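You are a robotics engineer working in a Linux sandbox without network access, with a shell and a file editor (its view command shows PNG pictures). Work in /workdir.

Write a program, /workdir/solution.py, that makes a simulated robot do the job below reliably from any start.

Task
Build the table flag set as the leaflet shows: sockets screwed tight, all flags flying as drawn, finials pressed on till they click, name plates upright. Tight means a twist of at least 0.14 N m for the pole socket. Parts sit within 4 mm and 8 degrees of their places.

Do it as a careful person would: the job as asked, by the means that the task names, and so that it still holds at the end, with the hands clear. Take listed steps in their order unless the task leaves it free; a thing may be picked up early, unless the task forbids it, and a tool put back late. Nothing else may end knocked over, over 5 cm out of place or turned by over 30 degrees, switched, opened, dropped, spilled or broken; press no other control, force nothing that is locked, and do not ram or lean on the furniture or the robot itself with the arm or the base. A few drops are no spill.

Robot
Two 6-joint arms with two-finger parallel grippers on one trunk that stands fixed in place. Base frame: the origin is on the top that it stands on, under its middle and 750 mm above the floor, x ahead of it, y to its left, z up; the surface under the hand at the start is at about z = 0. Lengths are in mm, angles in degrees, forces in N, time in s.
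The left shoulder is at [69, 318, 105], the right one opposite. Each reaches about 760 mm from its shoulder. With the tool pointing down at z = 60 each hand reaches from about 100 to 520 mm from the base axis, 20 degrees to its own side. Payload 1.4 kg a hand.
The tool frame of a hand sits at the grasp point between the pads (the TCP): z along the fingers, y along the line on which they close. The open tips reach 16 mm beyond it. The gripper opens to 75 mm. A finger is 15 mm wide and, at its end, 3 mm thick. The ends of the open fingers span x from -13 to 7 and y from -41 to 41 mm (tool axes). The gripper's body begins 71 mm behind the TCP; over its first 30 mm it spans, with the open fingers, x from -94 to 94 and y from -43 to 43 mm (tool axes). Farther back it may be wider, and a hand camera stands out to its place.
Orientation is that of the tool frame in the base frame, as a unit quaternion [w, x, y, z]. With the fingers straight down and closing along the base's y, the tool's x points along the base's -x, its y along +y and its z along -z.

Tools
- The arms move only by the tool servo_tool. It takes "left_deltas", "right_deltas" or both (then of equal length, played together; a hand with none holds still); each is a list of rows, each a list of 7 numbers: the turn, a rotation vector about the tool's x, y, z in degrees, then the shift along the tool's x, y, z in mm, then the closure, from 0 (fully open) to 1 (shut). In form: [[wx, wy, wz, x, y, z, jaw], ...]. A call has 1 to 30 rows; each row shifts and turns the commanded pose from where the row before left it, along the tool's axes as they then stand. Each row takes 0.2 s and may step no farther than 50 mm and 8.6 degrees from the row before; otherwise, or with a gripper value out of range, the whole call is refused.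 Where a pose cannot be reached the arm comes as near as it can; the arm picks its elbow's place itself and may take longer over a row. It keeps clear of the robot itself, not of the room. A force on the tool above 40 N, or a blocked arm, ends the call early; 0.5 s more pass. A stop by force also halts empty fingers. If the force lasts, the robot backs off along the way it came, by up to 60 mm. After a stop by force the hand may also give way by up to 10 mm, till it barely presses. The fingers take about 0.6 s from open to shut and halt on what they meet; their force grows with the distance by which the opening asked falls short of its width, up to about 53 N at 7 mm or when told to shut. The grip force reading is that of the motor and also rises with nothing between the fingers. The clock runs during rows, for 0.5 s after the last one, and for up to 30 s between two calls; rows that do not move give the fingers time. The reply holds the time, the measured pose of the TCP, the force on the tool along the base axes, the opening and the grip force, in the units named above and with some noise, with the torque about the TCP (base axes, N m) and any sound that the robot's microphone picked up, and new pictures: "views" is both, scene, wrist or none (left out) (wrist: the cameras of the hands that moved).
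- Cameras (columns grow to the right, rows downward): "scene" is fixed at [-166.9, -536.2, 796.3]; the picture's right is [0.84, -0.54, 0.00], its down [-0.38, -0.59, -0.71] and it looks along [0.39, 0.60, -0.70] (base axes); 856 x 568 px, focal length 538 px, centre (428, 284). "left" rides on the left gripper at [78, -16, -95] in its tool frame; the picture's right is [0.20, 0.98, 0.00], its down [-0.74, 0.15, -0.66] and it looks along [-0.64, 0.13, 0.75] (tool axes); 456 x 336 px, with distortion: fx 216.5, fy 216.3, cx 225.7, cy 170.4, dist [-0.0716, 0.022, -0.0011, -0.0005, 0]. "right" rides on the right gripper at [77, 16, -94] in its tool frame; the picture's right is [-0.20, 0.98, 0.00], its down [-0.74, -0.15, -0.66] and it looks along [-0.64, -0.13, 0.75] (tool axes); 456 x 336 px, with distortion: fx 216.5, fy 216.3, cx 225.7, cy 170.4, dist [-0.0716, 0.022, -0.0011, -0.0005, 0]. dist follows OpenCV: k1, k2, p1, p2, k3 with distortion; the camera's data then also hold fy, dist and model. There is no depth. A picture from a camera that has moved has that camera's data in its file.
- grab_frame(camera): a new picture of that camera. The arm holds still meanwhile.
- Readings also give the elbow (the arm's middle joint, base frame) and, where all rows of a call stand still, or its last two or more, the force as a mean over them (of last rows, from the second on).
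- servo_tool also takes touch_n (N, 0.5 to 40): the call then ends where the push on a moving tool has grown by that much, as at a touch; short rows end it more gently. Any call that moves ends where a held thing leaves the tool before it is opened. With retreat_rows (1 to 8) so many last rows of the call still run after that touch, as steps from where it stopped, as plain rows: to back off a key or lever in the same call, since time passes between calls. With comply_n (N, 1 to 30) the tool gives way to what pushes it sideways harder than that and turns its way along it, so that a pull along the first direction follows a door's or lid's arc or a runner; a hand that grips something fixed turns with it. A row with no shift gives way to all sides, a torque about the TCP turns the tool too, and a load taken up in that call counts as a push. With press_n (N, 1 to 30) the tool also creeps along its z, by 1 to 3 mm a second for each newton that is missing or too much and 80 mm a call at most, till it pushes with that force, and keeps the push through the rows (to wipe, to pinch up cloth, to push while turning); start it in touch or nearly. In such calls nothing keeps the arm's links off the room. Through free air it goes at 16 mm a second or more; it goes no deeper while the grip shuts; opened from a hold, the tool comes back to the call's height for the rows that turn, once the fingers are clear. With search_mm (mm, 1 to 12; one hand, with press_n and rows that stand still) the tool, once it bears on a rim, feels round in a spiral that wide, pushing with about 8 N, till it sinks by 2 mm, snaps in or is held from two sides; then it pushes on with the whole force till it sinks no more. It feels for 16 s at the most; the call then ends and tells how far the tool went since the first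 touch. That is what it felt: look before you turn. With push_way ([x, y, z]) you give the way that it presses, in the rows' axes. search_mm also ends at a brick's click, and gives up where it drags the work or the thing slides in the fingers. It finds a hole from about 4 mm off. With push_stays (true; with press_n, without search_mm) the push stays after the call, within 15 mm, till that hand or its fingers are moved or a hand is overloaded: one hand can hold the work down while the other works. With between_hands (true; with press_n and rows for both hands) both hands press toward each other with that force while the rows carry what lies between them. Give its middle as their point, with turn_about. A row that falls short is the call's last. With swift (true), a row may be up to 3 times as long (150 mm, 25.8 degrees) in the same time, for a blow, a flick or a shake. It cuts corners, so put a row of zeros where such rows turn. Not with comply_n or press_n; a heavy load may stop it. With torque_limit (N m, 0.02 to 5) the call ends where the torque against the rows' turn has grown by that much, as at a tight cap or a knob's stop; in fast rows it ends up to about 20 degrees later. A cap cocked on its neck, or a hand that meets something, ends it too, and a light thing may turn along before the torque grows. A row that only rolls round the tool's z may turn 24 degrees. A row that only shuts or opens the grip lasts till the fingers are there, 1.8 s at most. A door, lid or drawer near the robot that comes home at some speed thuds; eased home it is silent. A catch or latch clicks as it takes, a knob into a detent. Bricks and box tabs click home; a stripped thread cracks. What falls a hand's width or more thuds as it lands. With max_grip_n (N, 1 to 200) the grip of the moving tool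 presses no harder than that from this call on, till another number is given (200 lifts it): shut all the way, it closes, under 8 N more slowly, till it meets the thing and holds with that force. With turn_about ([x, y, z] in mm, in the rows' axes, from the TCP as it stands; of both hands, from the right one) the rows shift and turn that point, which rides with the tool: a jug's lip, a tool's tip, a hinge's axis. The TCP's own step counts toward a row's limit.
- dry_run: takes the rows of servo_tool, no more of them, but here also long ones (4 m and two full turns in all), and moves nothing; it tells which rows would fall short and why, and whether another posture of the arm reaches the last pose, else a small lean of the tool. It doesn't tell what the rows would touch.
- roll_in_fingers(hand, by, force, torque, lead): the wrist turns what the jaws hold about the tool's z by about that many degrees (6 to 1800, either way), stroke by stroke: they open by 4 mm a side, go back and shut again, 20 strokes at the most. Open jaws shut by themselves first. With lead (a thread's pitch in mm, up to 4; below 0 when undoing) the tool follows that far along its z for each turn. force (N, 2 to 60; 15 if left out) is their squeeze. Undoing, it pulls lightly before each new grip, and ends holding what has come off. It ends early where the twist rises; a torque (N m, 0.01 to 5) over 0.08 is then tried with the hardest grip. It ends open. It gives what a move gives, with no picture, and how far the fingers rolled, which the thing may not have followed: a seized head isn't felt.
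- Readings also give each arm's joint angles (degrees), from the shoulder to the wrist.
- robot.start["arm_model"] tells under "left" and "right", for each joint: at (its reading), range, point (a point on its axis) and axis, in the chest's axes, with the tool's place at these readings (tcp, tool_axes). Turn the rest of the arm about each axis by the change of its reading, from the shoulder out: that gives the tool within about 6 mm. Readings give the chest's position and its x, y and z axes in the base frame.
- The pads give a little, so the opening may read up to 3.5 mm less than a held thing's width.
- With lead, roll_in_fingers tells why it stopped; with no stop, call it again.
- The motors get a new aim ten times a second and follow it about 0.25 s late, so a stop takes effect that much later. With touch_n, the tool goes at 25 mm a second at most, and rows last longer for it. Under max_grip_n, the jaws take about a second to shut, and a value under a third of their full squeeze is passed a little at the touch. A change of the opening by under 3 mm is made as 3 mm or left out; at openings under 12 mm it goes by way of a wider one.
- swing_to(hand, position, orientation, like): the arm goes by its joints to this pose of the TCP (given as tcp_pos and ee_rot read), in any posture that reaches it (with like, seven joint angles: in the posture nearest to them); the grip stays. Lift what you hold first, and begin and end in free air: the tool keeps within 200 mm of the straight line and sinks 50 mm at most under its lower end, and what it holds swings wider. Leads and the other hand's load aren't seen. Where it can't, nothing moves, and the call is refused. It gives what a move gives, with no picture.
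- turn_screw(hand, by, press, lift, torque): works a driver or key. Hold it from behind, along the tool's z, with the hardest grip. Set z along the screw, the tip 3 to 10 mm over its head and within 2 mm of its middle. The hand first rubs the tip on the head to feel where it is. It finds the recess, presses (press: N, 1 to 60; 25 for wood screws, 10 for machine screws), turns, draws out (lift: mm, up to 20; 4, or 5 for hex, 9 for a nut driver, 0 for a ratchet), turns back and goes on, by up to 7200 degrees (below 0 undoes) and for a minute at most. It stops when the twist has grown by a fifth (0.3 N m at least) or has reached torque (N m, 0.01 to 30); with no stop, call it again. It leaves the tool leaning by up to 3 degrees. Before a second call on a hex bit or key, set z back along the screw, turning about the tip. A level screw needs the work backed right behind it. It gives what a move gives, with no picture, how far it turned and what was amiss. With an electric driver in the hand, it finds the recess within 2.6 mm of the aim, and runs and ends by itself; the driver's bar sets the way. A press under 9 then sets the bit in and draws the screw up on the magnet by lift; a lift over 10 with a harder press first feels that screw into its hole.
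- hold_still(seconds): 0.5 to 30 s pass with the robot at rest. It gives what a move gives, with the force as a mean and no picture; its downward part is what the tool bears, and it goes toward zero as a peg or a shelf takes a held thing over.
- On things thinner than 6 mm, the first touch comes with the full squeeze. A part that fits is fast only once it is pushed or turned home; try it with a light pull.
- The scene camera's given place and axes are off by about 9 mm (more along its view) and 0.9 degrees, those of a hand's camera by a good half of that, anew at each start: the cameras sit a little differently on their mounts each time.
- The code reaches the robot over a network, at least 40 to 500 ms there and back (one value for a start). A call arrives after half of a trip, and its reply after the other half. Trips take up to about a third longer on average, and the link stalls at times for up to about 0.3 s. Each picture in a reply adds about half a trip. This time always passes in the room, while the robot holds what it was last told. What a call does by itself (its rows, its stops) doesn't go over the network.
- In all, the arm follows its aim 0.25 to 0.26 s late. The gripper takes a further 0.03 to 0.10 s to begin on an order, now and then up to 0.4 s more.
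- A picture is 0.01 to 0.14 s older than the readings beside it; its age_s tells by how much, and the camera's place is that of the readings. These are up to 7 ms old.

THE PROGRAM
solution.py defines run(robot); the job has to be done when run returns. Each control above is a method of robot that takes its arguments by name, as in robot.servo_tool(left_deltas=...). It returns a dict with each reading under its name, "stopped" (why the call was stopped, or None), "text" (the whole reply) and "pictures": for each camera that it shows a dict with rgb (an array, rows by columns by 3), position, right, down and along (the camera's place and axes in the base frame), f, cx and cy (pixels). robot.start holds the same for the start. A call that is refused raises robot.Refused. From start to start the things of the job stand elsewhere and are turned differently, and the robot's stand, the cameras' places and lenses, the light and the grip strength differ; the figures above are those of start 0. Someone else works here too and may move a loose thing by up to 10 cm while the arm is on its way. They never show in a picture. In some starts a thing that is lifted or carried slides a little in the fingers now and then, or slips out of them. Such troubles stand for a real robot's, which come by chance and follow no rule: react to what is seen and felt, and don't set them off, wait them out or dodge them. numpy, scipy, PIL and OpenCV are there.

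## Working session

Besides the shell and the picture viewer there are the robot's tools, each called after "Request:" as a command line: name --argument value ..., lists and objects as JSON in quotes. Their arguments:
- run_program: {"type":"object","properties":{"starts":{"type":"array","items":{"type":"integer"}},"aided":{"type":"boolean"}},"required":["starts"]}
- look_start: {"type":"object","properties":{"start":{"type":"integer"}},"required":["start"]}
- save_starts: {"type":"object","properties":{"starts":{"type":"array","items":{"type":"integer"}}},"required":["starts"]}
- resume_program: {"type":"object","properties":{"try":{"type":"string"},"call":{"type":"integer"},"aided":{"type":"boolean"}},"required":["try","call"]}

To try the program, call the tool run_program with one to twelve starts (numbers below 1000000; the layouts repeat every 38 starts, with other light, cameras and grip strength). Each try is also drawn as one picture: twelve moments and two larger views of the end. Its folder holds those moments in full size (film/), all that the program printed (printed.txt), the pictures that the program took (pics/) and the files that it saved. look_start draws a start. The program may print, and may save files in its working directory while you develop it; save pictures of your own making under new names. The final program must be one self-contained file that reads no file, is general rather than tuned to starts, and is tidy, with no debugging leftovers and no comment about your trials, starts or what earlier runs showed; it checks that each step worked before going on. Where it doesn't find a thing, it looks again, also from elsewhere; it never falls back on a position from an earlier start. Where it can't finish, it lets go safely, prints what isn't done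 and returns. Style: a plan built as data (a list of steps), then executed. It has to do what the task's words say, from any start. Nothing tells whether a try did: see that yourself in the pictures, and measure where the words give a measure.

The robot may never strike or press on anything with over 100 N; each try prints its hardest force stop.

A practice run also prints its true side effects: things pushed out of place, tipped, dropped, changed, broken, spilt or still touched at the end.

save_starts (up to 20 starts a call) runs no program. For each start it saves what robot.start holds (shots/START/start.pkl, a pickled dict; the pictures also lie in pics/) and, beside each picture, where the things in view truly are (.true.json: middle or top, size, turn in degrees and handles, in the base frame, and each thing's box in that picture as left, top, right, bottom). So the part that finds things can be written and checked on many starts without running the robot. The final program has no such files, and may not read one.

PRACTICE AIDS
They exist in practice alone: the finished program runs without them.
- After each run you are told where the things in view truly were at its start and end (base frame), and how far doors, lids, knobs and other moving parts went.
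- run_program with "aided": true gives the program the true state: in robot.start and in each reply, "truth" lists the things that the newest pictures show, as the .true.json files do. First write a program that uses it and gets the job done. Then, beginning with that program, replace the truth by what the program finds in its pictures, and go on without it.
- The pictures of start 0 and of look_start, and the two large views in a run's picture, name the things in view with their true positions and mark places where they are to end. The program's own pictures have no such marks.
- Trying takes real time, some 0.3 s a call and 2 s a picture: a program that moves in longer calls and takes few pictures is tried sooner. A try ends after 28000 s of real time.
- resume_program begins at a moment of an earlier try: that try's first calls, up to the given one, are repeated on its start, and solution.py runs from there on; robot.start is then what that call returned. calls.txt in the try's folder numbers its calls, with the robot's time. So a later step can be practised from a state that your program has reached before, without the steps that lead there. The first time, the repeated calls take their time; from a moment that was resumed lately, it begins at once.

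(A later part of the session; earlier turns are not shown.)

```bash
cd /workdir && cat src/f_arm.py src/g_planning.py; cat x3.py x7.py ed.py
```

```text
# ---------------------------------------------------------------- the arms

STIFFNESS = np.radians([80, 80, 80, 10, 10, 10])  # N m per degree
SHAKE = np.outer((1.5, -1.1, 0.7, -0.3, 0), (0.35, 0.65, -0.45, -0.5, -0.55, 0.45))
ROW_MM, ROW_DEGREES = 48.0, 8.3
SHORTFALL = re.compile(r"\(row (\d+): .*?short by ([\d.]+) mm")


def friction(q):
    """Degrees that each joint trails its aim."""
    return np.array([0.25, 0.27, 0.1, 0.48, 0.48, 0.43]) + (0, 0.09, 0.13, 0.02, 0.03, 0) * np.abs(weight_torques(q)) / STIFFNESS


def eased(count):
    """Shares of a way, from its first step to its end, that begin and end gently."""
    steps = np.minimum(1, np.minimum(np.arange(count) + 0.8, np.arange(count)[::-1] * 0.8 + 0.3) / 2.2)
    return np.cumsum(steps) / steps.sum()


class Arm:
    """One arm. It is told true poses; it turns them into what the motors must read, and leads their friction."""

    def __init__(self, robot, name):
        self.robot, self.name, self.side = robot, name, SIDES[name]
        self.stated_root = shift(60, 300 * self.side)
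        self.build = Build(self.side, np.eye(4))
        self.gains = np.ones(3)
        self.held, self.grips, self.grasp, self.taken = None, None, None, None
        self.riders = {}  # things that are stuck to the held one, with their poses in its frame
        self.opening = OPENING
        self.way, self.bias = np.zeros(6), np.zeros(6)
        self.stale = np.inf  # rows since the commanded pose was set afresh; endless once it is no longer known
        self.shunned, self.heard = [], ""  # postures that the robot wouldn't take; sounds
        self.take_readings(robot.start)
        self.aim, self.arrived = self.read, self.tool

    def take_readings(self, reply):
        self.reply = reply
        angles, mirror = reply[f"{self.name}_joint angles"], -self.side
        read = np.array([mirror * angles[0], angles[1], angles[3], angles[4], mirror * (angles[5] - 90), mirror * angles[6]])
        frames = links(self.stated_root, read)
        rates = np.radians(1000 * np.array([joint_torques(frames, frames[6, :3, 3], way) for way in np.eye(3)]))
        miss = reply[f"{self.name}_tcp_pos"] - frames[6, :3, 3]
        self.read = read + rates.T @ np.linalg.solve(rates @ rates.T + 12 * np.eye(3), miss)
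        self.heard += reply.get("heard") or ""
        for thing, at in self.load().items():
            thing.pose = self.tool @ at
        self.width, self.force = reply[f"{self.name}_gripper_width"], np.array(reply[f"{self.name}_wrist_force"])

    @property
    def joints(self):
        return self.build.true_joints(self.read, self.way)

    @property
    def tool(self):
        return self.frames(self.joints)[6]

    def frames(self, q):
        return links(self.build.root, q, self.build.tool)

    def solve(self, tool):
        return solve_joints(self.build.root, tool, self.build.tool)

    def leeway(self, q):
        """Degrees left to the nearest joint limit; far below 0 where there is no posture."""
        read = q - self.build.zero
        return np.nan_to_num(np.minimum(read - JOINT_LOW, JOINT_HIGH - read).min(-1), nan=-99)

    def steps(self, aims):
        """The tool's steps from each of these joint aims to the next, as shift and turn."""
        tools = links(self.stated_root, np.clip(aims, JOINT_LOW + 0.3, JOINT_HIGH - 0.3))[:, 6]
        return untwist(inverse(tools[:-1]) @ tools[1:])

    def rows(self, steps):
        jaw = float(np.clip(1 - self.opening / OPENING, 0, 1))
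        return {f"{self.name}_deltas": [[*map(float, step[3:]), *map(float, step[:3]), jaw] for step in steps]}

    def first_short(self, aims):
        """The number of the first of these aims that the robot says it would fall short of, or None."""
        asked = np.unique(np.linspace(0, len(aims) - 1, 30).round().astype(int))
        short = SHORTFALL.search(self.robot.dry_run(**self.rows(self.steps([self.aim, *aims[asked]])))["text"])
        return asked[int(short[1]) - 1] if short else None

    def drive(self, aims, **options):
        """Sends the joints through these aims, and tells why they were stopped, if they were."""
        steps = []
        for aim in np.clip(aims, JOINT_LOW + 0.3, JOINT_HIGH - 0.3):
            splits = (self.steps(np.linspace(self.aim, aim, count)) for count in itertools.count(2))
            steps += list(next(split for split in splits if length(split[:, :3]).max() < ROW_MM and length(split[:, 3:]).max() < ROW_DEGREES))
            self.aim = aim
        for first in range(0, len(steps), 30):
            self.take_readings(self.robot.servo_tool(**self.rows(steps[first:first + 30]), **options))
            short = SHORTFALL.search(self.reply["text"])
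            stop = self.reply["stopped"] or short and float(short[2]) >= 3 and "the pose is out of its reach"
            self.stale += np.inf if stop or short else len(steps[first:first + 30])
            if stop:
                self.aim = self.read
                self.shunned += [self.joints] * bool(short)
                return stop
        return None

    def servo(self, aims, **options):
        stop = self.drive(aims, **options)
        if stop:
            raise Trouble(f"the {self.name} arm was stopped: {stop}")

    def renew_aim(self, after=0):
        """Sets the commanded pose afresh if it has drifted for so many rows, or is not known. Only for use in free air."""
        if self.stale < after:
            return
        aim = np.clip(self.read, JOINT_LOW + 1, JOINT_HIGH - 1)
        tool, mirror = links(self.stated_root, aim)[6], -self.side
        like = [mirror * aim[0], aim[1], 0, aim[2], aim[3], mirror * aim[4] + 90, mirror * aim[5]]
        reply = self.robot.swing_to(hand=self.name, position=tool[:3, 3].tolist(), like=[float(a) for a in like],
                                    orientation=np.roll(Rotation.from_matrix(tool[:3, :3]).as_quat(), 1).tolist())
        self.aim, self.stale, self.bias = aim, 0, np.zeros(6)
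        self.take_readings(reply)

    def aims_for(self, path):
        """Aims that take the joints through true angles in spite of their friction, and the way that each then went last."""
        last, way, aims = self.joints, self.way, []
        lead = np.clip(self.aim - self.read, -friction(last) - 0.4, friction(last) + 0.4)
        for q, usual in zip(path, friction(path)):
            most = np.maximum(usual, np.abs(lead) - 0.03 * np.abs(q - last))
            lead = np.clip(lead + 2 * (q - last), np.where(lead < 0, -most, -usual), np.where(lead > 0, most, usual))
            way, last = np.clip(way + (q - last) / 0.15, -1, 1), q
            aims.append(self.build.read_joints(q, way) + lead)
        return np.array(aims), way

    def follow(self, path, **options):
        """Moves through true joint angles, a row for each."""
        aims, self.way = self.aims_for(np.array(path))
        self.servo(aims, **options)

    def travel(self, stops):
        """Moves in straight lines of the joints through the given postures, and tells whether it got there.

        Of a way that the robot wouldn't follow, no more is tried than the very beginning; an arm that is held up goes back."""
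        path, last = [], self.joints
        for stop in stops:
            tools = self.frames(np.linspace(last, stop, 8))[:, 6]
            steps = untwist(inverse(tools[:-1]) @ tools[1:])
            rows = max(7 * length(steps[:, :3]).max() / 44, 7 * length(steps[:, 3:]).max() / 7.6, np.abs(stop - last).max() / 7)
            path += list(last + (stop - last) * eased(int(rows) + 4)[:, None])
            last = stop
        aims, way = self.aims_for(np.array(path))
        short = self.first_short(aims)
        if short is not None:
            if short < 3:
                self.drive(aims[:5])
            else:
                self.shunned.append(path[short])
            return False
        self.way = way
        self.servo(aims)
        self.bias, self.arrived = np.zeros(6), self.tool
        if np.abs(self.aim - self.read).max() < 3:
            return True
        print("    held up", self.name, self.aim - self.read, self.force, self.stale)
        if self.stale < np.inf:
            self.shunned.append(self.joints)
            self.servo(aims[::-1])
        if np.abs(self.aim - self.read).max() >= 3:
            self.aim, self.stale = self.read, np.inf
        return False

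    def postures(self, tools):
        path = self.solve(tools)
        if self.leeway(path).min() < -1.5:
            raise Trouble(f"the {self.name} arm can't reach that far")
        return path

    def glide(self, goal, step=10.0, **options):
        """Moves the tool in a straight line, by at most step mm a row."""
        way = offset(goal, self.tool)
        count = int(max(length(way[:3]), 2.5 * length(way[3:])) / step + 2.5)
        self.follow(self.postures(nudge(self.tool, way * eased(count)[:, None])), **options)

    def settle(self, posture):
        """Shakes the joints loose from their friction round a posture."""
        self.servo(self.build.read_joints(posture, 0) + SHAKE)
        self.way = np.zeros(6)

    def line_up(self, goal, way, within, tries=3, point=(0, 0, 0)):
        """Comes up to a pose along a way, after shaking the joints loose, till a point of the tool is near enough to its line.

        Tells how near that is."""
        path = self.postures(pose(position=np.outer(np.linspace(-9, 0, 5), way)) @ goal)
        going = np.clip((path[-1] - path[0]) / 0.7, -1, 1)
        wanted = self.build.read_joints(path, going)
        for gain in (0.7, 0.5, 0.4, 0.4)[:tries]:
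            self.servo(np.concatenate([wanted[0] + SHAKE, wanted[1:] + friction(path[-1]) * going]) + self.bias)
            self.way, self.bias = going, np.clip(self.bias + gain * (wanted[-1] - self.read), -2, 2)
            miss = carry(self.tool, [point])[0] - carry(goal, [point])[0]
            miss = length(miss - 0.6 * (miss @ way) * way)
            if miss < within:
                break
        print("      line up", gain, miss, self.bias, self.stale)
        return miss

    def push_offset(self, q, force, way=-UP):
        """What to add to the joint aims for the fingertips to push with a force, straight down or another way."""
        frames = self.frames(q)
        return joint_torques(frames, carry(frames[..., 6, :, :], [(0, 0, 9)])[..., 0, :], force * way) / STIFFNESS

    def set_opening(self, opening, **options):
        self.opening = opening
        self.servo([self.aim] * 2, **options)

    def look(self):
        """A new picture from this hand, at rest."""
        self.servo([self.aim], views="wrist")
        pictures = self.reply.get("pictures") or {}
        if self.name not in pictures:
            pictures = self.robot.grab_frame(camera=self.name)["pictures"]
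        view = View(pictures[self.name])
        view.side, view.read, view.way, view.width = self.side, self.read, self.way, self.width
        return self.place_view(view)

    def place_view(self, view):
        tool = self.frames(self.build.true_joints(view.read, view.way))[6]
        view.place(tool, tool @ self.build.camera, self.gains)
        return view

    def body(self, q):
        """The balls of the arm's links, without the gripper."""
        frames = self.frames(q)
        return np.concatenate([moved_balls(frames[..., k, :, :], balls) for k, balls in enumerate(LINK_BALLS)], -2)

    def load(self):
        """The things that the hand carries, with their poses in tool axes."""
        things = {self.held: np.eye(4), **self.riders} if self.held else {}
        return {thing: inverse(self.grasp) @ at for thing, at in things.items()}

    def hand(self, width, skip=()):
        """The balls of the gripper and of what it carries, in tool axes."""
        load = [moved_balls(at, thing.kind.balls) for thing, at in self.load().items() if thing not in skip]
        return np.concatenate([gripper_balls(self.side, width), *load])


# ---------------------------------------------------------------- keeping clear

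FAR = 30.0  # clearances beyond this all count the same
TRAVEL_MARGIN = 14.0
RETREATS = ((0, 35), (40, 0), (0, 80), (40, 60), (90, 0), (0, 140), (90, 120))  # back along the fingers, and up
JOINT_WEIGHTS = np.array([1.3, 1.3, 1.1, 1, 1, 0.9])


def cheap_first(items, costs, most):
    order = np.argsort(costs)[:min(most, np.isfinite(costs).sum())]
    return items[order], costs[order]


def gap_to_things(balls, things):
    """For each set of balls (..., n, 4), the least gap to the table and the things."""
    flat = balls.reshape(-1, 4)
    gaps = np.minimum(flat[:, 2] - flat[:, 3], FAR)
    lows, highs = (flat[:, :3] - flat[:, 3:] - FAR).T.copy(), (flat[:, :3] + flat[:, 3:] + FAR).T.copy()
    low_all, high_all = lows.min(1), highs.max(1)
    for thing in things:
        low, high = thing.bounds()
        if (low < high_all).all() and (high > low_all).all():
            near = np.flatnonzero(np.all([(lows[k] < high[k]) & (highs[k] > low[k]) for k in range(3)], 0))
            if len(near):
                gaps[near] = np.minimum(gaps[near], thing.distance(flat[near, :3]) - flat[near, 3])
    return gaps.reshape(balls.shape[:-1]).min(-1)


def gap_between(some, others):
    apart = length(some[..., :, None, :3] - others[..., None, :, :3]) - some[..., :, None, 3] - others[..., None, :, 3]
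    return apart.min((-1, -2))


class Space:
    """The room that one arm has: things stand in it, and the other arm keeps still in the given posture."""

    def __init__(self, arm, things, other, other_joints, hand, skip=()):
        self.arm, self.things, self.hand = arm, things, hand
        rough = other.hand(other.width, skip)[2 * len(FINGER_BALLS) - 1:]
        self.other = np.concatenate([other.body(other_joints), moved_balls(other.frames(other_joints)[6], np.concatenate([rough, FINGER_HULL]))])

    def gaps(self, q):
        """For each posture, the least gap to what stands round the arm, and that to itself or to a posture that it must avoid."""
        q = np.atleast_2d(q)
        if len(q) > 400:
            return np.concatenate([self.gaps(part) for part in np.array_split(q, len(q) // 300 + 1)])
        frames, body = self.arm.frames(q), self.arm.body(q)
        tool, wrist = frames[:, 6], carry(inverse(self.arm.build.root), frames[:, 4, :3, 3])
        hand, guarded = moved_balls(tool, self.hand), moved_balls(tool, GUARDED_HULL)
        rough = np.concatenate([hand[:, 2 * len(FINGER_BALLS)::2], hand[:, 2 * len(FINGER_BALLS) + len(HAND_BALLS)][:, None],
                                moved_balls(tool, FINGER_HULL)], 1)
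        outer = [gap_to_things(np.concatenate([hand, body[:, 4:]], 1), self.things), gap_between(np.concatenate([rough, body[:, 6:]], 1), self.other) - 10]
        own = [gap_between(rough, body[:, :12]) - 4, gap_between(guarded, body[:, 2:3]), gap_between(guarded, GUARDED_FEET),
               gap_between(guarded, self.other[:3]) - 36, 1.5 * (q[:, 2] - 25), length(wrist[:, :2]) - 60]  # the last two: the elbow stretched, the wrist over the first joint
        shunned = [2 * (length((q - posture) * JOINT_WEIGHTS) - 10) for posture in self.arm.shunned]
        return np.column_stack([np.min(outer, 0), np.min(own + shunned, 0)])

    def clearance(self, q):
        return self.gaps(q).min(1)

    def route(self, start, goal, margin=TRAVEL_MARGIN):
        """Postures through which the arm gets from start to goal in straight lines of its joints, or None."""
        arm, ends = self.arm, np.array([start, goal])
        end_tools, end_gaps = arm.frames(ends)[:, 6], self.gaps(ends)

        def advance(a, b):
            """How far the way from one posture to another is free."""
            line = np.linspace(a, b, int(np.abs(a - b).max() / 1.6) + 3)
            for first in range(0, len(line), 24):
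                tools = arm.frames(line[first:first + 24])[:, 6]
                away = length(tools[:, None, :3, 3] - end_tools[:, :3, 3]) + 50 * length(tools[:, None, :3, Z] - end_tools[:, :3, Z])
                tight = (self.gaps(line[first:first + 24]) < np.minimum(margin, (end_gaps - 1.5 + 0.12 * away[..., None]).min(1))).any(1)
                if tight.any():
                    return line[int(0.8 * (first + tight.argmax()))]
            return b

        def grow(tree, target):
            chain = tree[length((np.array([chain[-1] for chain in tree]) - target) * JOINT_WEIGHTS).argmin()]
            longer = chain + [advance(chain[-1], target)]
            tree += [longer] * int(np.abs(longer[-1] - chain[-1]).max() > 2)
            return longer

        def shortened(chain):
            last = next((k for k in range(len(chain) - 1, 1, -1) if advance(chain[0], chain[k]) is chain[k]), 1)
            return [chain[last]] + (shortened(chain[last:]) if last < len(chain) - 1 else [])

        if advance(start, goal) is goal:
            return [goal]
        rng, trees, routes = np.random.default_rng(0), ([[start]], [[goal]]), []
        for count in range(900):
            own, other = trees[count % 2], trees[1 - count % 2]
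            root = own[rng.integers(len(own)) * (count >= 2 * len(RETREATS))][-1]
            if count < 2 * len(RETREATS) or rng.random() < 0.4:
                tool, (back, up) = arm.frames(root)[6], RETREATS[count // 2 % len(RETREATS)]
                target = arm.solve(nudge(tool, np.r_[up * UP - back * tool[:3, Z], 0, 0, 0] + rng.normal(size=6) * (count > 30) * (15, 15, 15, 8, 8, 8)))
            else:
                target = root + rng.choice([0, 0.5]) * (ends.mean(0) - root) + rng.normal(size=6) * rng.choice([8, 16, 30]) - (0, 10, 0, 5, 0, 0)
            if np.isfinite(target).all():
                one = grow(own, np.clip(target, JOINT_LOW + arm.build.zero + 3, JOINT_HIGH + arm.build.zero - 3))
                two = grow(other, one[-1])
                if two[-1] is one[-1]:
                    routes.append(shortened((one + two[-2::-1])[::1 - count % 2 * 2]))
            if len(routes) * count > 60:
                break
        if not routes and margin > 8:
            return self.route(start, goal, margin - 3.5)
        return min(routes, key=lambda stops: (length(np.diff([start] + stops, axis=0) * JOINT_WEIGHTS) + 25).sum(), default=None)
_attempt=attempt
STATE=[]; LAST_STAGE=99
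class Abort(BaseException): pass
CAP_CLOCK,CAP_TROUBLES=4800,14
def attempt(robot,text,action,*a):
    cell=CELL[0]; steps=STATE[0]; step=next((s for s in steps if s.text==text),None)
    if step:
        if cell.robot.n: checkpoint(cell,0,text,[(s.text,s.troubles,s.done) for s in steps])
        if cell.robot.last['clock']-STATE[1]>CAP_CLOCK or sum(s.troubles for s in steps)-STATE[2]>=CAP_TROUBLES: raise Abort
        print('##',text,step.troubles)
    def f(*a):
        try: action(*a)
        except Trouble: print('TROUBLE at call',cell.robot.n,[l for l in cell.robot.last['text'].split('\n') if l.startswith(('heard','stop'))]); raise
        except Exception: print('TROUBLE CRASH'); traceback.print_exc(file=sys.stdout); raise Trouble('crash')
        finally: sys.stdout.flush()
    return _attempt(robot,text,f,*a)
def run(robot):
    real=sys.stdout; sys.stdout=open('out.txt','w')
    cell,i,state=begin(robot); steps=make_plan()
    for t,n,d in state or ():
        for s in steps:
            if s.text==t: s.troubles,s.done=n,d
    STATE.extend([steps,robot.start['clock'],sum(s.troubles for s in steps)])
    steps[:]=[s for s in steps if s.stage<=LAST_STAGE]
    try: carry_out(cell,steps); print('##','end'); clear_hands(cell)
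    except Abort: print('## aborted')
    left=open_steps(cell,steps); print('the flag set is built' if not left else 'not done')
    finish(cell); sys.stdout.close(); sys.stdout=real
    print(len(left),'left;',sum(s.troubles for s in steps),'troubles')
# experiments by start number, on top of the whole job
N=int(os.getcwd().split('start')[-1]) if 'start' in os.getcwd() else 0
if N in (86,87):
    _level=level_plate; SPOILT=set()
    def level_plate(arm,level,end,slide):
        if arm.held.kind.name not in SPOILT:
            SPOILT.add(arm.held.kind.name); print('EXP short slide'); _level(arm,level,end,-8); return True
        return _level(arm,level,end,slide)
if N==88:
    CAP_CLOCK=6500; _place=place_pole; TURNED=[]
    def place_pole(cell,k):
        if k==2 and not TURNED:
            p=cell.loose(POLE)[0]; p.pose=p.pose@END_FOR_END; p.has_lain=True; TURNED.append(p); print('EXP pole believed reversed')
        return _place(cell,k)
def sub(f,a,b):
    p='/workdir/src/'+f+'.py'; s=open(p).read(); assert s.count(a)==1,(f,s.count(a),a); open(p,'w').write(s.replace(a,b))
def between(f,a,b,new):
    """replace from the start of a up to (not including) b"""
    p='/workdir/src/'+f+'.py'; s=open(p).read(); assert s.count(a)==1,(f,s.count(a),a); i=s.index(a); j=s.index(b,i+1) if b else len(s); open(p,'w').write(s[:i]+new+s[j:])
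```

```bash
cd /workdir && cat seg.sh; ./seg.sh 043_start90 983 40 190; echo ......; ./seg.sh 043_start68 1059 30 190
```

```text
#!/bin/bash
# seg.sh run ck [lines] : the log from a checkpoint on
f=/workdir/runs/$1/out.txt; [ -f $f ] || f=/workdir/runs/$1/printed.txt
awk -v c="$2" '$1=="==" && $3==c {on=1} on' $f | grep -v "line up" | cut -c1-${4:-150} | head -${3:-30} | sed 's/^ *//; s/  */ /g'
== ck 983 clock 2666 cpu 186 next 0 stand the Germany plate in its slot
## stand the Germany plate in its slot 0
Germany plate scores 0.97 0.97 (known 0.97 0.97), 5.4 mm from where it was, lean 1
move: right cost 5.3 w 3.8 grasp at [-3.66 0. 32.48] tilt 10 goal [210.71 80.37 23.1 ] lean 4
confirmed 0.85 0.95 [ 0.05 -0.19 -0.31 -0.34 0.14 0. ]
flag board seen 0.91 0.94 [-2.49 0.31 -0.72] [ 0.18 -0.94 -0.44]
pick miss [-0.37 -0.19 -0.77 0.07 -0.03 0.14]
TROUBLE at call 996 []
stand the Germany plate in its slot: the fingers missed the Germany plate and shut to 13 mm
== ck 997 clock 2696 cpu 187 next 0 stand the Germany plate in its slot
## stand the Germany plate in its slot 1
Germany plate scores 0.94 0.94 (known 0.94 0.94), 1.3 mm from where it was, lean 8
move: right cost 7.8 w 3.8 grasp at [23.09 0. 31.73] tilt 20 goal [210.71 80.37 23.1 ] lean 4
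confirmed 0.94 0.94 [ 0.15 -0.49 0.15 -0.55 0.11 0.04]
flag board seen 0.86 0.97 [-2.07 0.18 -0.95] [ 0.24 -0.84 -0.24]
pick miss [-1.47 0.23 -0.8 -0.05 0.03 -0.06]
TROUBLE at call 1009 []
stand the Germany plate in its slot: the fingers missed the Germany plate and shut to 13 mm
== ck 1010 clock 2721 cpu 187 next 0 stand the Germany plate in its slot
## stand the Germany plate in its slot 2
Germany plate scores 0.98 0.98 (known 0.98 0.98), 2.7 mm from where it was, lean 3
move: right cost 9.6 w 3.8 grasp at [-34. 0. 30.77] tilt 30 goal [210.71 80.37 23.1 ] lean 4
confirmed 0.67 0.95 [-0.11 0.95 -0.03 1.94 -0.16 0.01]
flag board seen 0.54 0.62 [-0.09 0.1 -0.99] [ 0.27 -1.03 -0.33]
pick miss [-2.57 0.96 -2.55 0.2 0.49 -0.21]
TROUBLE at call 1024 []
stand the Germany plate in its slot: the fingers missed the Germany plate and shut to 13 mm
== ck 1025 clock 2754 cpu 188 next 0 stand the Germany plate in its slot
## stand the Germany plate in its slot 3
Germany plate scores 0.99 0.99 (known 0.99 0.99), 3.2 mm from where it was, lean 1
move: right cost 11.7 w 3.8 grasp at [27.11 0. 33.28] tilt 10 goal [210.71 80.37 23.1 ] lean 4
confirmed 0.99 0.99 [-0.45 -0.21 -0.41 0.39 0.38 -0.33]
flag board seen 0.92 0.95 [-3.43 0.35 -0.54] [ 0.32 -0.81 -0.08]
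pick miss [ 0.18 0.16 1.2 0.17 0.13 -0.15]
in hand: width 3.1 support 0.97 n 52 [ 0.26 -0.6 1.04 -0.19 0.67 0.07] [0.26 0.23 1.02 0.24 0.92 0.2 ]
flag board seen 0.91 0.94 [-3.59 0.25 0.24] [ 0.3 -0.72 -0.08]
move: right cost 3.3 w 3.8 grasp at [26.91 0.59 33.16] tilt 9 goal [210.71 80.37 23.1 ] lean 4
in hand: width 3.1 support 1.00 n 52 [-0.12 -0.34 0.74 0.59 -0.64 0.02] [0.22 0.22 1.02 0.24 0.66 0.17]
base seen 0.29 0.97 [-0.56 -0.84 -0.83] [-0.2 0.15 0.14]
in hand: width 3.1 support 0.98 n 52 [-0.07 0.3 -0.44 1.14 -0.38 0.36] [0.26 0.23 1.01 0.27 0.68 0.19]
......
== ck 1059 clock 3128 cpu 200 next 0 stand the China plate in its slot
## stand the China plate in its slot 0
China plate scores 0.62 0.82 (known 0.62 0.82), 5.1 mm from where it was, lean 5
move: right cost 5.4 w 3.8 grasp at [ 9.09 0. 31.73] tilt 20 goal [179.74 82.02 22.1 ] lean 4
confirmed 0.07 0.54 [-0.1 0.45 -0.15 0.2 0.02 -0.23]
flag board seen 0.77 0.89 [-1.46 -0.73 -0.06] [-0.15 0.01 -0.62]
pick miss [-2.35 0.44 -0.57 0.18 0.06 -0.02]
TROUBLE at call 1073 []
stand the China plate in its slot: the fingers missed the China plate and shut to 13 mm
== ck 1074 clock 3166 cpu 201 next 0 stand the Germany plate in its slot
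## stand the Germany plate in its slot 0
Germany plate scores 0.99 0.99 (known 0.99 0.99), 1.1 mm from where it was, lean 2
move: right cost 6.5 w 3.8 grasp at [22. 0. 30.77] tilt 30 goal [384.74 83.92 21.89] lean 4
confirmed 0.96 0.96 [-0.23 -0.67 -0.22 -1.87 0.05 0.09]
flag board seen 0.72 0.84 [-0.49 -0.84 -0.26] [-0.04 0.02 -0.35]
pick miss [ 0.31 0.58 0.2 -0.08 -0.11 0.03]
in hand: width 3.1 support 0.95 n 53 [-0.25 0.11 -0.14 0.23 -0.38 -0.41] [0.43 0.22 0.83 0.22 0.55 0.13]
flag board seen 0.66 0.79 [ 0. -0.9 -0.39] [-0.09 0.01 -0.42]
move: right cost 3.7 w 3.8 grasp at [22.57 -0.12 30.61] tilt 30 goal [384.74 83.92 21.89] lean 4
in hand: width 3.1 support 0.93 n 52 [ 0.35 0.03 -0.31 0.62 0.95 0.05] [0.42 0.23 0.82 0.23 0.54 0.14]
base seen 0.50 0.96 [-1.16 0.41 1.05] [-0.01 -0.05 -0.21]
in hand: width 3.1 support 0.92 n 52 [-0.15 0.09 0.32 -1.75 0.33 0.13] [0.43 0.23 0.83 0.22 0.58 0.14]
base seen 0.37 0.98 [-0.54 0.46 0.4 ] [ 0.01 -0.01 0.05]
peck [0. 0.] above [-0.23 -0.56 3.96] reached [ 0.1 -0.93 -5.63] [ 0.1 -0.93 -5.63] [4.1 6.4 1.8]
slid 6 0.6133225591169307 [-45.61 1.59 -0.22]
pushed to (1.5, 4, 7.0) [-0.77 1.58 -1.31] [-0.32 7.5 0.86] 3.5
pushed to (2.5, 4, 4) [-0.18 0.33 -1.36] [0.02 5.02 0.64] 3.5
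pushed to (3, 4, 1) [-1.49 0.72 -1.42] [0.01 1.82 0.34] 3.5
pushed to (4, 3, -1, 2) [-1.47 -0.14 -1.79] [ 0.22 -0.27 -0.77] 3.5
pushed to (4, 2, -1, -2) [-0.5 0.8 -1.34] [-0.05 -0.75 1.2 ] 3.5
```

```bash
cd /workdir && cat vv.py t85.py tt.py lc.py
```

```text
# vv.py run kind half cols [calls...] : crops round the held thing (or the one of that kind nearest the picture's middle), with the believed outline
import sys,glob
from lg import *
from mont import mont
KINDS={k.name:k for k in [*[k for k in globals().values() if isinstance(k,Kind)],UNSEEN.kind,BASE,POLE_BOARD,FLAG_BOARD,SOCKET,FINIAL,POLE,TRAY,LEAFLET,*FLAGS,*PLATES]}
def vload(run,call):
    d=pickle.load(open(f'/workdir/runs/{run}/views/{call:04d}.pkl','rb')); v=unpack(d); v.things=[Thing(KINDS[n],p) for n,p,h in d['things']]; v.held=next((t for t,x in zip(v.things,d['things']) if x[2]),None); return v
def calls(run): return sorted(int(f[-8:-4]) for f in glob.glob(f'/workdir/runs/{run}/views/*.pkl'))
def shot(v,p,half,n=250,things=(),label=''):
    l=carry(inverse(v.camera),[p])[0]; c=to_pixels(l); h=half*FOCAL/max(l[2],60); s=n/(2*h); M=np.array([[-s,0,(c[0]+h)*s],[0,-s,(c[1]+h)*s]])
    im=cv2.warpAffine(np.clip(v.rgb*v.gains*1.15,0,255).astype(np.uint8)[...,::-1],M,(n,n),flags=cv2.INTER_CUBIC)
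    for t in things:
        for u in trace(t.kind.solids,t.pose,v,()).pixels@M[:,:2].T+M[:,2]: cv2.circle(im,(int(u[0]*8),int(u[1]*8)),5,(0,255,0),-1,cv2.LINE_AA,3)
    cv2.putText(im,label,(3,12),0,.45,(255,255,0),1); return im
if __name__=='__main__':
    run,kind,half,cols=sys.argv[1],sys.argv[2],float(sys.argv[3]),int(sys.argv[4]); cs=[int(c) for c in sys.argv[5:]] or calls(run); ims=[]
    if len(cs)==2 and cs[1]<0: cs=[c for c in calls(run) if cs[0]<=c<=-cs[1]]
    for c in cs:
        v=vload(run,c); ts=[t for t in v.things if kind in t.kind.name]
        t=v.held if v.held in ts else min(ts,key=lambda t:length(v.pixels([t.middle()])[0]-CENTRE)+length(t.middle()-v.camera[:3,3]))
        ims.append(shot(v,t.middle(),half,1000//cols,[t],f'{c}{"H" if t is v.held else ""}'))
    cv2.imwrite('/workdir/v/a.png',mont(ims,cols))
from vv import *
ims=[]
for a in sys.argv[1:]:
    run,cs=a.split(':'); run=run if 'start' in run else '041_start'+run
    for c in cs.split(','):
        v=vload(run,int(c)); im=np.clip(v.rgb*v.gains*1.15,0,255).astype(np.uint8)[::-1,::-1,::-1].copy()
        cv2.putText(im,f'{run[-2:]} {c}',(3,12),0,.45,(255,255,0),1); ims.append(im)
cv2.imwrite('v/a.png',mont(ims,3))
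import pickle,glob
def truth_at(run,call):
    T=pickle.load(open(f'/workdir/runs/{run}/views/{call:04d}.pkl','rb'))['truth'] or []
    if not isinstance(T,list): T=sum([v if isinstance(v,list) else v['things'] for v in T.values()],[])
    return T
def vcalls(run): return sorted(int(f[-8:-4]) for f in glob.glob(f'/workdir/runs/{run}/views/*.pkl'))
def track(run,name,lo,hi,near=None):
    last=None
    for c in vcalls(run):
        if lo<=c<=hi:
            s=sorted({(*map(int,t['centre']),int(t['yaw']),int(t['tilt'])) for t in truth_at(run,c) if name in t['name'] and 'yaw' in t and (near is None or abs(t['centre'][0]-near[0])+abs(t['centre'][1]-near[1])<near[2])})
            if s and s!=last: print(c,*s,end='; '); last=s
    print()
# lc.py run lo hi : the calls of a run
import pickle,sys,numpy as np,re
L=pickle.load(open(f'/workdir/runs/{sys.argv[1]}/log.pkl','rb'))['calls']; n=0; lo,hi=map(int,sys.argv[2:4])
for name,k,r in L:
    n+=name!='dry_run'
    if lo<=n<=hi:
        h='left' if 'left_deltas' in k or k.get('hand')=='left' else 'right'
        note=' | '.join(l[:230] for l in r['text'].split('\n') if re.search('short|stop|heard|reach',l))
        print(n,name[:5],h[0],len(k.get(h+'_deltas',[])),*[f'{a}={b}' for a,b in k.items() if a in('views','max_grip_n','torque_limit')],*([np.round(r[h+'_tcp_pos']).astype(int),np.round(r[h+'_joint angles']).astype(int)[[0,1,3,4,5,6]],'w',r[h+'_gripper_width'],'F',np.round(r[h+'_wrist_force']).astype(int)] if name!='dry_run' else []),note)
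```

```bash
cd /workdir && python lc.py 043_start90 990 998; python lc.py 043_start90 1005 1010;  python lc.py 043_start90 1020 1025; python lc.py 043_start90 1034 1040; python lc.py 043_start68 1068 1075; python -c "
from tt import *
track('043_start90','plate',980,1040); track('043_start68','plate',1055,1090)
"
```

```text
990 servo r 9 [ 349 -346   74] [ -7   5 110  54  93  -5] w 26.9 F [ 3 -1  0] 
991 servo r 1 views=wrist [ 349 -346   74] [ -7   5 110  54  93  -5] w 18.9 F [ 2 -2 -1] 
992 servo r 5 [ 353 -347   52] [ -7   7 113  49  93  -5] w 18.9 F [-1  0  2] 
993 servo r 9 [ 353 -348   44] [ -7   8 114  47  93  -5] w 18.9 F [0 0 2] 
994 servo r 4 [ 355 -348   34] [ -7   8 116  44  93  -6] w 18.9 F [ 0 -1  2] 
995 servo r 2 max_grip_n=45 [ 355 -348   34] [ -7   9 116  44  93  -6] w 12.6 F [1 0 3] 
996 servo r 2 [ 355 -348   33] [ -7   9 116  44  93  -6] w 17.5 F [-1  1  0] 
997 servo r 6 [ 350 -347   61] [ -7   6 112  51  93  -6] w 17.5 F [ 0  1 -3] 
997 dry_r r 8 every row is in reach
998 servo r 8 [ 324 -327   77] [  8   4 114  58 108 -18] w 17.5 F [5 0 0] 
1005 servo r 5 [ 375 -344   50] [ -2   2 120  36 100  -4] w 17.5 F [0 0 2] 
1006 servo r 9 [ 379 -345   44] [ -2   4 121  34 100  -4] w 17.5 F [0 0 3] 
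1007 servo r 4 [ 381 -347   34] [ -3   5 122  32 100  -4] w 17.5 F [1 0 2] 
1008 servo r 2 max_grip_n=45 [ 381 -346   33] [ -3   5 122  32  99  -4] w 12.6 F [-3  0  2] 
1009 servo r 2 [ 381 -347   33] [ -3   5 122  32  99  -4] w 17.8 F [-1  1  1] 
1010 servo r 6 [ 370 -340   60] [ -2   1 120  38  99  -3] w 17.8 F [ 0  0 -2] 
1010 dry_r r 9 every row is in reach
1020 servo r 9 [ 317 -349   40] [-10 -18 142  25  89  -8] w 17.8 F [ 0 -1  3] 
1021 servo r 9 [ 320 -348   40] [-10 -18 142  24  88  -8] w 17.8 F [-1 -1  2] 
1022 servo r 4 [ 322 -348   30] [-10 -15 143  22  89  -8] w 17.8 F [-2  0  2] 
1023 servo r 2 max_grip_n=45 [ 322 -348   30] [-10 -15 143  22  89  -8] w 12.6 F [0 0 3] 
1024 servo r 2 [ 322 -348   30] [-10 -15 143  22  89  -8] w 17.8 F [-1 -1  1] 
1025 servo r 6 [ 307 -350   57] [-11 -22 140  31  88  -9] w 17.8 F [ 2 -1 -2] 
1025 dry_r r 17 every row is in reach
1034 servo r 5 [ 388 -349   49] [-6 33 82 74 94 -4] w 17.8 F [1 1 1] 
1035 servo r 9 [ 386 -347   40] [-5 33 84 72 95 -4] w 17.8 F [1 0 0] 
1036 servo r 9 [ 387 -348   41] [-6 33 83 72 94 -4] w 17.8 F [2 0 1] 
1037 servo r 4 [ 385 -348   34] [-6 33 85 70 94 -4] w 17.8 F [4 0 0] 
1038 servo r 2 max_grip_n=45 [ 385 -348   34] [-6 33 86 70 94 -4] w 3.1 F [2 1 0] 
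1039 servo r 6 [ 386 -347   68] [-5 31 80 77 94 -4] w 3.1 F [ 0  0 -2] 
1040 servo r 1 views=wrist [ 386 -347   68] [-5 31 80 77 94 -4] w 3.1 F [ 0  0 -2] 
1040 dry_r r 25 every row is in reach
1068 servo r 5 [ 342 -334   59] [ -7 -11 131  32  88  -5] w 18.5 F [1 1 1] 
1069 servo r 9 [ 345 -334   50] [ -7  -9 132  30  88  -5] w 18.5 F [0 0 2] 
1070 servo r 9 [ 346 -335   50] [ -8  -9 132  30  88  -5] w 18.5 F [0 0 2] 
1071 servo r 4 [ 347 -335   41] [ -8  -8 133  27  88  -5] w 18.5 F [-1  1  4] 
1072 servo r 2 max_grip_n=45 [ 347 -336   40] [ -8  -8 133  27  88  -5] w 12.6 F [1 1 3] 
1073 servo r 2 [ 347 -336   40] [ -8  -8 133  27  88  -5] w 17.5 F [0 0 2] 
1074 servo r 6 [ 334 -333   68] [ -7 -13 131  35  88  -5] w 17.5 F [ 1 -1 -3] 
1074 dry_r r 7 every row is in reach
1075 servo r 7 [ 313 -310   85] [ -1  -5 118  56  87 -21] w 17.5 F [-3 -1 -2] 
980 (360, -347, 25, 1, 0) (371, -53, 39, -41, 0); 1028 (360, -346, 25, 0, 0) (371, -53, 39, -41, 0); 1040 (361, -346, 59, 0, 0) (371, -53, 39, -41, 0); 
1062 (339, -333, 25, -4, 0) (342, -298, 25, -4, 0); 1087 (339, -333, 25, -4, 0) (340, -298, 59, -4, 1); 1089 (339, -333, 25, -4, 0) (404, 83, 66, 1, 7); 
```

```bash
cd /workdir && cat src/h_parts.py; sed -n 1,148p src/j_moves.py
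```

```text
# ---------------------------------------------------------------- the set's parts
# A part's frame sits at the middle of its foot, z up. The base's x runs to the right as the leaflet shows it.

BASE_TOP, STUD_TOP, SLOT_TOP, BOARD_TOP, HOLDER_TOP = 22.0, 33.0, 30.0, 8.0, 34.0
STUDS = ((-135, 18), (-30, 18), (75, 18))
SLOTS = ((-95, -30), (110, -30))
HOLDERS = ((-60, 70), (0, 70), (60, 70))
RACKS = ((0, -90), (0, -55))
PLINTH = Solid([(x * (164.7 - short), y * (44.4 - narrow), z) for x in (1, -1) for y in (1, -1) for z, short, narrow in
                ((0, 0.6, 0.6), (0.6, 0, 0.6), (0.6, 0.6, 0), (19.2, 0, 1.8), (19.2, 1.8, 0), (21, 1.8, 1.8))], "mahogany")
BASE = Kind("base", [PLINTH] + [lathe([(21, 2.6), (33.5, 2.6)], "steel", at) for at in STUDS]
            + [box((x - 48.6, x + 48.6), (y - 6.7, y + 6.7), *layer) for x, y in SLOTS for layer in (((21, 29.6),), ((29.65, 29.7), "brass"))],
            ("mahogany", "brass"), rims=[box((x - 46.1, x + 46.1), (y - 3.5, y + 3.5), (29.75, 29.8), "rim") for x, y in SLOTS])
SLAB = box((-99.4, 99.4), (-109.6, 109.6), (0, BOARD_TOP), "wood")
BOARD = Kind("board", [SLAB], ("wood",))
POLE_BOARD = Kind("pole board", [SLAB] + [lathe([(BOARD_TOP, 10), (HOLDER_TOP, 10)], None, at) for at in HOLDERS], ("wood",))
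FLAG_BOARD = Kind("flag board", [SLAB] + [lathe([(BOARD_TOP, 4), (33, 4)], None, (x, 83)) for x in (-60, 0, 60)]
                  + [box((x - 50, x + 50), (y - 7, y + 7), (BOARD_TOP, 18)) for x, y in RACKS], ("wood",))
SOCKET = Kind("socket", [lathe([(0, 13.5), (14, 13.5)], "brass"), lathe([(14, 8.65), (38, 8.65)], "brass")],
              ("brass",), ((0, 0), (0, 101), (0, 180)), [rim(38.05, 8.6), rim(38.15, 4.2), rim(-0.05, 13.4), rim(-0.15, 3), rim(14.05, 13.4)])
FINIAL = Kind("finial", [lathe([(0, 7.15), (9, 7.2), (12, 7.75), (15, 7.6), (18, 6.2), (27.5, 0.3)], "brass")],
              ("brass",), ((0, 0), (0, 86), (0, 106)), [rim(-0.05, 7.1), rim(-0.15, 4.3)])
POLE = Kind("pole", [lathe([(0, 3.85), (157, 3.85), (158, 3.1)], "steel"), lathe([(78.6, 6.4), (82.8, 6.4)], "steel")], (), ((0, 0), (0, 90)))
END_FOR_END = shift(z=POLE.size[Z] + 1) @ turn(X, 180)
POLE_END = lathe([(-13, 3.85), (-1, 3.85), (0, 3.1)], "steel")
BARE_TOP = Kind("pole top", [POLE_END, lathe([(-50, 3.85), (-13, 3.85)], "steel"), lathe([(-158, 3.85), (-50, 3.85)])], rims=[rim(0.05, 3.2)])
CLAD_TOP = Kind("pole top", [POLE_END, lathe([(-38, 7.3), (-15, 7.3)], "sleeve"), lathe([(-75, 7.3), (-38, 7.3)])], rims=[rim(0.05, 3.2)])


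def flag(name, bands, emblem=None):
    """A flag from its bands as (bottom, top, colour) and its emblem as (x, z, half width, half height, colour)."""
    solids = [lathe([(0, 7.3), (60, 7.3)], "pale")] + [box((7, 90.8), (-0.6, 0.6), band[:2], band[2]) for band in bands]
    if emblem:
        x, z, wide, high, colour = emblem
        solids.append(Solid([(x + wide * np.cos(a), y, z + high * np.sin(a)) for a in np.radians(range(0, 360, 30)) for y in (-0.7, 0.7)], colour))
    return Kind(name, solids, tuple(dict.fromkeys(solid.colour for solid in solids[1:] + solids[:1])), ((0, 0), (90, 0), (-90, 0)), [rim(-0.05, 7.2)])


FLAGS = (flag("Chinese flag", [(2, 58, "red")], (21, 44.5, 5, 5, "brass")),
         flag("office flag", [(10.5, 58, "blue"), (6.5, 10.5, "brass"), (2, 6.5, "blue")], (48.5, 36, 17, 14, "pale")),
         flag("German flag", [(20.7, 39.3, "red"), (2, 20.7, "brass"), (39.3, 58, "black")]))
PLATES = (Kind("China plate", [box((-44.7, 44.7), (-1.9, 1.9), (0, 34.2), "brass")], ("brass",), ((0, 0), (90, 0))),
          Kind("Germany plate", [box((-44.7, 44.7), (-1.9, 1.9), (0, 34.2), "steel")], (), ((0, 0), (90, 0))))
PARTS = (SOCKET, POLE, FINIAL, *FLAGS, *PLATES)

HEAP = Solid([(15 + long * np.cos(a), wide * np.sin(a), z) for z, long, wide in ((45, 135, 100), (95, 120, 90), (150, 60, 50))
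              for a in np.radians(range(0, 360, 30))])
TRAY = Kind("laundry tray", [box((-145.5, 145.5), (-109.5, 109.5), (0, 61), "grey"), HEAP])
LEADS = Kind("tray of leads", [box((-107, 107), (-258, 258), (0, 10.5), "black")], ("black",))
LEAFLET = Kind("leaflet", [box((-230, 230), (0, 325), (-25, 3))])


# ---------------------------------------------------------------- choosing how to hold and move a part

APPROACH = 40.0  # the straight last stretch to a grip, along the fingers
NEEDED = 4.0  # the least room for the hand at its work; the fingertips may come nearer


class Grips:
    """The ways to hold a kind of part: the tool's poses in the part's frame, and what each costs.

    In the given frame, the pads meet the part at (x, 0, height), depth beyond the TCP, and the tool leans by tilt
    from z toward a heading. The fingers are sent press farther, till they touch what the part lies on; a part that
    rolls may turn round its z as they shut."""

    def __init__(self, kind, width, opening, force, cost, xs, heights, headings, tilts, depths, frame=np.eye(4), press=0.0, rolls=False):
        self.kind, self.width, self.opening, self.force, self.press, self.rolls = kind, width, opening, force, press, rolls
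        x, height, tilt, depth = grid(xs, heights, tilts, depths)
        self.tools, self.costs, free = np.zeros((0, 4, 4)), np.zeros(0), None
        for towards in headings:
            tools = frame @ shift(x, 0, height) @ turn(Z, towards) @ turn(Y, 180 - tilt) @ shift(0.3 * (TIP - depth), 0, -depth)
            if free is None or abs(kind.size[X] - kind.size[Y]) > 1:
                free = self.fitting(tools)
            self.tools = np.concatenate([self.tools, tools[free]])
            self.costs = np.concatenate([self.costs, (cost(x, height, tilt, depth) + np.zeros(len(x)))[free]])

    def fitting(self, tools):
        """At which of the tool poses nothing but the pads meets the part."""
        part, free = Thing(self.kind, np.eye(4)), np.ones(len(tools), bool)
        for gap, back in ((self.width, 0), (self.opening, 0), (self.opening, 12), (self.opening, 30)):
            balls = moved_balls(tools[free] @ shift(z=-back), gripper_balls(1, gap))
            room = part.distance(balls[..., :3].reshape(-1, 3)).reshape(balls.shape[:2]) - balls[..., 3]
            free[free] = (room.min(1) > -0.45) & (room[:, 2 * len(FINGER_BALLS):].min(1) > 5)
        return free


def both_ways(angles):
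    return np.outer((1, -1), angles).ravel()


def overhang(tilt, depth):
    """How far a fingertip reaches past the middle of a rod that crosses the pad at that tilt and depth."""
    return (TIP - depth) * np.abs(np.sin(np.radians(tilt))) + 5.7 * np.abs(np.cos(np.radians(tilt)))


@dataclass
class Move:
    cost: float
    arm: Arm
    grips: Grips
    grasp: np.ndarray
    goal: np.ndarray
    resting: np.ndarray = None  # how the thing will lie, if the goal is only a stop on the table


def work_hand(arm, opening):
    """The gripper's balls as it opens for a grip, shrunk toward the tips by what these may come nearer."""
    balls = gripper_balls(arm.side, opening)
    balls[:, 3] -= np.interp(balls[:, 2], (-30, 5), (0, NEEDED - 0.3))
    return balls


def reach_costs(arm, tools, rise):
    """What it costs to come near the joints' limits at these tool poses, on the way in and above them."""
    postures = arm.solve(np.array([tools, tools @ shift(z=-APPROACH), shift(z=rise) @ tools]))
    leeway, elbow = arm.leeway(postures).min(0), np.nan_to_num(postures[..., 2]).min(0)
    return np.where((leeway > 2.5) & (elbow > 37), 2 * ramp(leeway, 16, 2) ** 2 + 5 * ramp(elbow, 70, 37) ** 2, np.inf)


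def push_costs(arm, tools, force):
    """What it costs in the wrist's strain to push down with a force at these tool poses."""
    postures = np.nan_to_num(arm.solve(tools))
    strain = arm.push_offset(postures, force)
    return np.where(arm.leeway(postures + strain) > 0, (np.abs(strain).max(-1) / 20) ** 2, np.inf)


def room_costs(space, tools, rise):
    """What it costs to come near the things round about at these tool poses, on the way in and above them."""
    costs = np.zeros(len(tools))
    for T in (tools, tools @ shift(z=-APPROACH / 2), tools @ shift(z=-APPROACH), shift(z=rise / 2) @ tools, shift(z=rise) @ tools):
        alive = np.flatnonzero(np.isfinite(costs))
        if len(alive):
            room = space.clearance(np.nan_to_num(space.arm.solve(T[alive])))
            costs[alive] = np.maximum(costs[alive], np.where(room > 1.5, 3 * ramp(room, 16, NEEDED) ** 2 + 6 * ramp(room, NEEDED, 1.5), np.inf))
    return costs


def above_table(tools, hand):
    return (tools[:, 2, :3] @ hand[:, :3].T + tools[:, 2, 3:] - hand[:, 3]).min(1) > NEEDED - 1


def likeness_to(tools, earlier):
    """For each pose of the tool, to how many of some earlier ones it comes near."""
    return sum(np.exp(-length(tools[:, :3, 3] - tool[:3, 3]) / 40 - length(tools[:, :3, Z] - tool[:3, Z]) / 0.5) for tool in earlier)


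def pick_options(cell, arm, thing, grips, rise, skip=()):
    """The grips, cheapest first, by which an arm can take a thing and lift it by rise, with their costs."""
    sunk = -gap_to_things(moved_balls(thing.pose, np.pad(thing.kind.corners, ((0, 0), (0, 1)))), cell.all(POLE_BOARD, FLAG_BOARD, LEADS))
    tools, hand = shift(z=np.clip(sunk, 0, 3)) @ thing.pose @ grips.tools, work_hand(arm, grips.opening)
    alive = np.flatnonzero((np.abs(tools[:, 2, Y]) < 0.55) & (tools[:, 2, Z] < 0.2) & above_table(tools, hand))
    costs = grips.costs[alive] + reach_costs(arm, tools[alive], rise) + 8 * tools[alive, 2, Y] ** 2
    costs += 7 * likeness_to(tools[alive], thing.missed)
    alive, costs = cheap_first(alive, costs, 900)
    alive, costs = cheap_first(alive, costs + room_costs(cell.space(arm, hand, [thing, *skip]), tools[alive], rise), 400)
    return grips.tools[alive], costs


def cheapest_move(cell, arm, thing, grips, grasps, costs, goals, goal_costs, rise, skip=(), force=0):
    """The best pair of one of the grasps and one of the goals, where the thing comes down from rise above it."""
    if not len(grasps) or not len(goals):
        return None
    goal, grasp = grid(np.arange(len(goals)), np.arange(len(grasps)))
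    totals = costs[grasp] + (goal_costs + np.zeros(len(goals)))[goal]
    order, space, best = np.argsort(totals, kind="stable"), cell.space(arm, work_hand(arm, grips.opening), [thing, *skip]), None
    for pairs in np.array_split(order, len(order) // 3000 + 1):
        if best is not None and totals[pairs[0]] > best.cost - 0.3:
            break
        pairs = pairs[above_table(goals[goal[pairs]] @ grasps[grasp[pairs]], space.hand)]
        tools = goals[goal[pairs]] @ grasps[grasp[pairs]]
        sums = totals[pairs] + reach_costs(arm, tools, rise) + (push_costs(arm, tools, force) if force else 0) + 4 * likeness_to(tools, thing.failed)
        pairs, sums = cheap_first(pairs, sums, 600)
        for first in range(0, len(pairs), 100):
            if best is not None and sums[first] > best.cost - 0.3:
                break
            batch = pairs[first:first + 100]
            tools = goals[goal[batch]] @ grasps[grasp[batch]]
            full = sums[first:first + 100] + room_costs(space, tools, rise)
            if force:
                strained = arm.solve(tools) + arm.push_offset(arm.solve(tools), force)
                full[space.gaps(strained)[:, 1] < 0] = np.inf
            if full.min() < (np.inf if best is None else best.cost):
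                best = Move(full.min(), arm, grips, grasps[grasp[batch[full.argmin()]]], goals[goal[batch[full.argmin()]]])
    return best


def cheapest(moves):
    return min((move for move in moves if move is not None), key=lambda move: move.cost, default=None)


def all_round(at, step=15):
    """A pose, turned to every heading about its own z."""
    return at @ turn(Z, np.arange(0, 360, step))


def squared_up(T):
    """The pose of a round part, turned about its own z till its y is level and its x points down."""
    return T @ turn(Z, np.degrees(np.arctan2(-T[2, Y], -T[2, X])))
```

```bash
cd /workdir && python - <<'E'
import pickle,numpy as np
from tt import *
L=pickle.load(open('runs/043_start90/log.pkl','rb'))['calls']; n=0
for name,k,r in L:
    n+=name!='dry_run'
    if n in (995,1038) and name!='dry_run': print(r['text'][:900])
print([c for c in vcalls('043_start90') if 980<c<1042])
for t in truth_at('043_start90',991): print({k:v for k,v in t.items() if k in('name','centre','size','top')})
E
python vv.py 043_start90 "flag board" 110 2 985 988 991 1004
```

```text
clock: 2692.4
left_tcp_pos: [270.3, 423.3, 334.5]
left_ee_rot: [0.415, -0.244, 0.87, 0.109]
left_wrist_force: [1.2, 0.4, 2.7]
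left_mean force: [0.65, 0.39, 1.84]
left_wrist_torque: [0.0, 0.0, -0.06]
left_gripper_width: 74.9
left_grasp_force: 0.0
left_joint angles: [-30.8, -25.6, 0.0, 84.7, 70.1, 89.6, 0.7]
left_elbow: [-20.9, 251.9, 343.1]
right_tcp_pos: [355.2, -347.8, 33.6]
right_ee_rot: [0.094, 0.011, 0.995, -0.036]
right_wrist_force: [1.2, -0.5, 2.6]
right_mean force: [0.72, -0.49, 1.85]
right_wrist_torque: [0.01, 0.1, -0.03]
right_gripper_width: 12.6
right_grasp_force: 37.8
right_joint angles: [-6.7, 8.6, 0.0, 115.8, 44.5, 93.0, -5.7]
right_elbow: [119.0, -307.0, 366.0]
right joints allow a turn about the tool's z of: [130.0, -110.0]
chest position: [-0.1, -0.1, 105.1]
chest axes: [[1.0, 0.0, 0.0], [0.0, 1.0, 0.0], [0.0, 0.0, 1.0]]
clock: 2783.8
left_tcp_pos: [270.2, 423.5, 334.4]
left_ee_rot: [0.416, -0.245, 0.869, 0.109]
left_wrist_force: [-0.6, 0.1, -0.2]
left_mean force: [0.22, 0.36, 0.31]
left_wrist_torque: [0.02, 0.02, -0.05]
left_gripper_width: 74.9
left_grasp_force: 0.1
left_joint angles: [-30.8, -25.7, 0.0, 84.8, 70.0, 89.7, 0.8]
left_elbow: [-20.9, 251.9, 343.1]
right_tcp_pos: [385.4, -347.5, 33.6]
right_ee_rot: [-0.075, 0.01, 0.997, -0.032]
right_wrist_force: [2.1, 0.8, 0.2]
right_mean force: [3.09, -0.22, 0.67]
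right_wrist_torque: [0.04, 0.05, -0.04]
right_gripper_width: 3.1
right_grasp_force: 51.2
right_joint angles: [-5.5, 32.6, 0.0, 85.6, 70.1, 94.4, -4.0]
right_elbow: [222.1, -316.1, 327.1]
right joints allow a turn about the tool's z of: [120.0, -110.0]
chest position: [-0.1, -0.1, 105.1]
chest axes: [[1.0, 0.0, 0.0], [0.0, 1.0, 0.0], [0.0, 0.0, 1.0]]
[983, 986, 988, 991, 1000, 1002, 1004, 1013, 1015, 1018, 1028, 1031, 1033, 1040]
{'name': 'flag set base', 'centre': [280.0, -13.0, 17.0], 'size': [330.0, 90.0, 33.0]}
{'name': 'flag pole', 'centre': [368.0, -114.0, 115.0], 'size': [14.0, 14.0, 158.0]}
{'name': 'chinese table flag', 'centre': [336.0, -86.0, 146.0], 'size': [98.0, 15.0, 60.0]}
{'name': 'flag pole', 'centre': [210.0, 24.0, 115.0], 'size': [14.0, 14.0, 158.0]}
{'name': 'office flag', 'centre': [256.0, -18.0, 146.0], 'size': [98.0, 15.0, 60.0]}
{'name': 'flag pole', 'centre': [289.0, -45.0, 115.0], 'size': [14.0, 14.0, 158.0]}
{'name': 'german table flag', 'centre': [178.0, 52.0, 146.0], 'size': [98.0, 15.0, 60.0]}
{'name': 'china name plate', 'centre': [371.0, -53.0, 39.0], 'size': [90.0, 4.0, 34.0]}
{'name': 'germany name plate', 'centre': [360.0, -347.0, 25.0], 'size': [90.0, 4.0, 34.0]}
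{'name': 'pole socket', 'centre': [212.0, 22.0, 41.0], 'size': [28.0, 28.0, 38.0]}
{'name': 'finial', 'centre': [286.0, -43.0, 199.0], 'size': [17.0, 17.0, 28.0]}
{'name': 'pole socket', 'centre': [370.0, -115.0, 41.0], 'size': [28.0, 28.0, 38.0]}
{'name': 'finial', 'centre': [208.0, 26.0, 199.0], 'size': [17.0, 17.0, 28.0]}
{'name': 'pole socket', 'centre': [291.0, -47.0, 41.0], 'size': [28.0, 28.0, 38.0]}
{'name': 'finial', 'centre': [366.0, -112.0, 199.0], 'size': [17.0, 17.0, 28.0]}
{'name': 'flag board', 'centre': [360.0, -292.0, 21.0], 'size': [220.0, 200.0, 42.0]}Traceback (most recent call last):
  File "/workdir/vv.py", line 19, in <module>
    v=vload(run,c); ts=[t for t in v.things if kind in t.kind.name]
  File "/workdir/vv.py", line 7, in vload
    d=pickle.load(open(f'/workdir/runs/{run}/views/{call:04d}.pkl','rb')); v=unpack(d); v.things=[Thing(KINDS[n],p) for n,p,h in d['things']]; v.held=next((t for t,x in zip(v.things,d['things']) if x[2]),None); return v
                  ~~~~^^^^^^^^^^^^^^^^^^^^^^^^^^^^^^^^^^^^^^^^^^^^^^^^^^
FileNotFoundError: [Errno 2] No such file or directory: '/workdir/runs/043_start90/views/0985.pkl'
```

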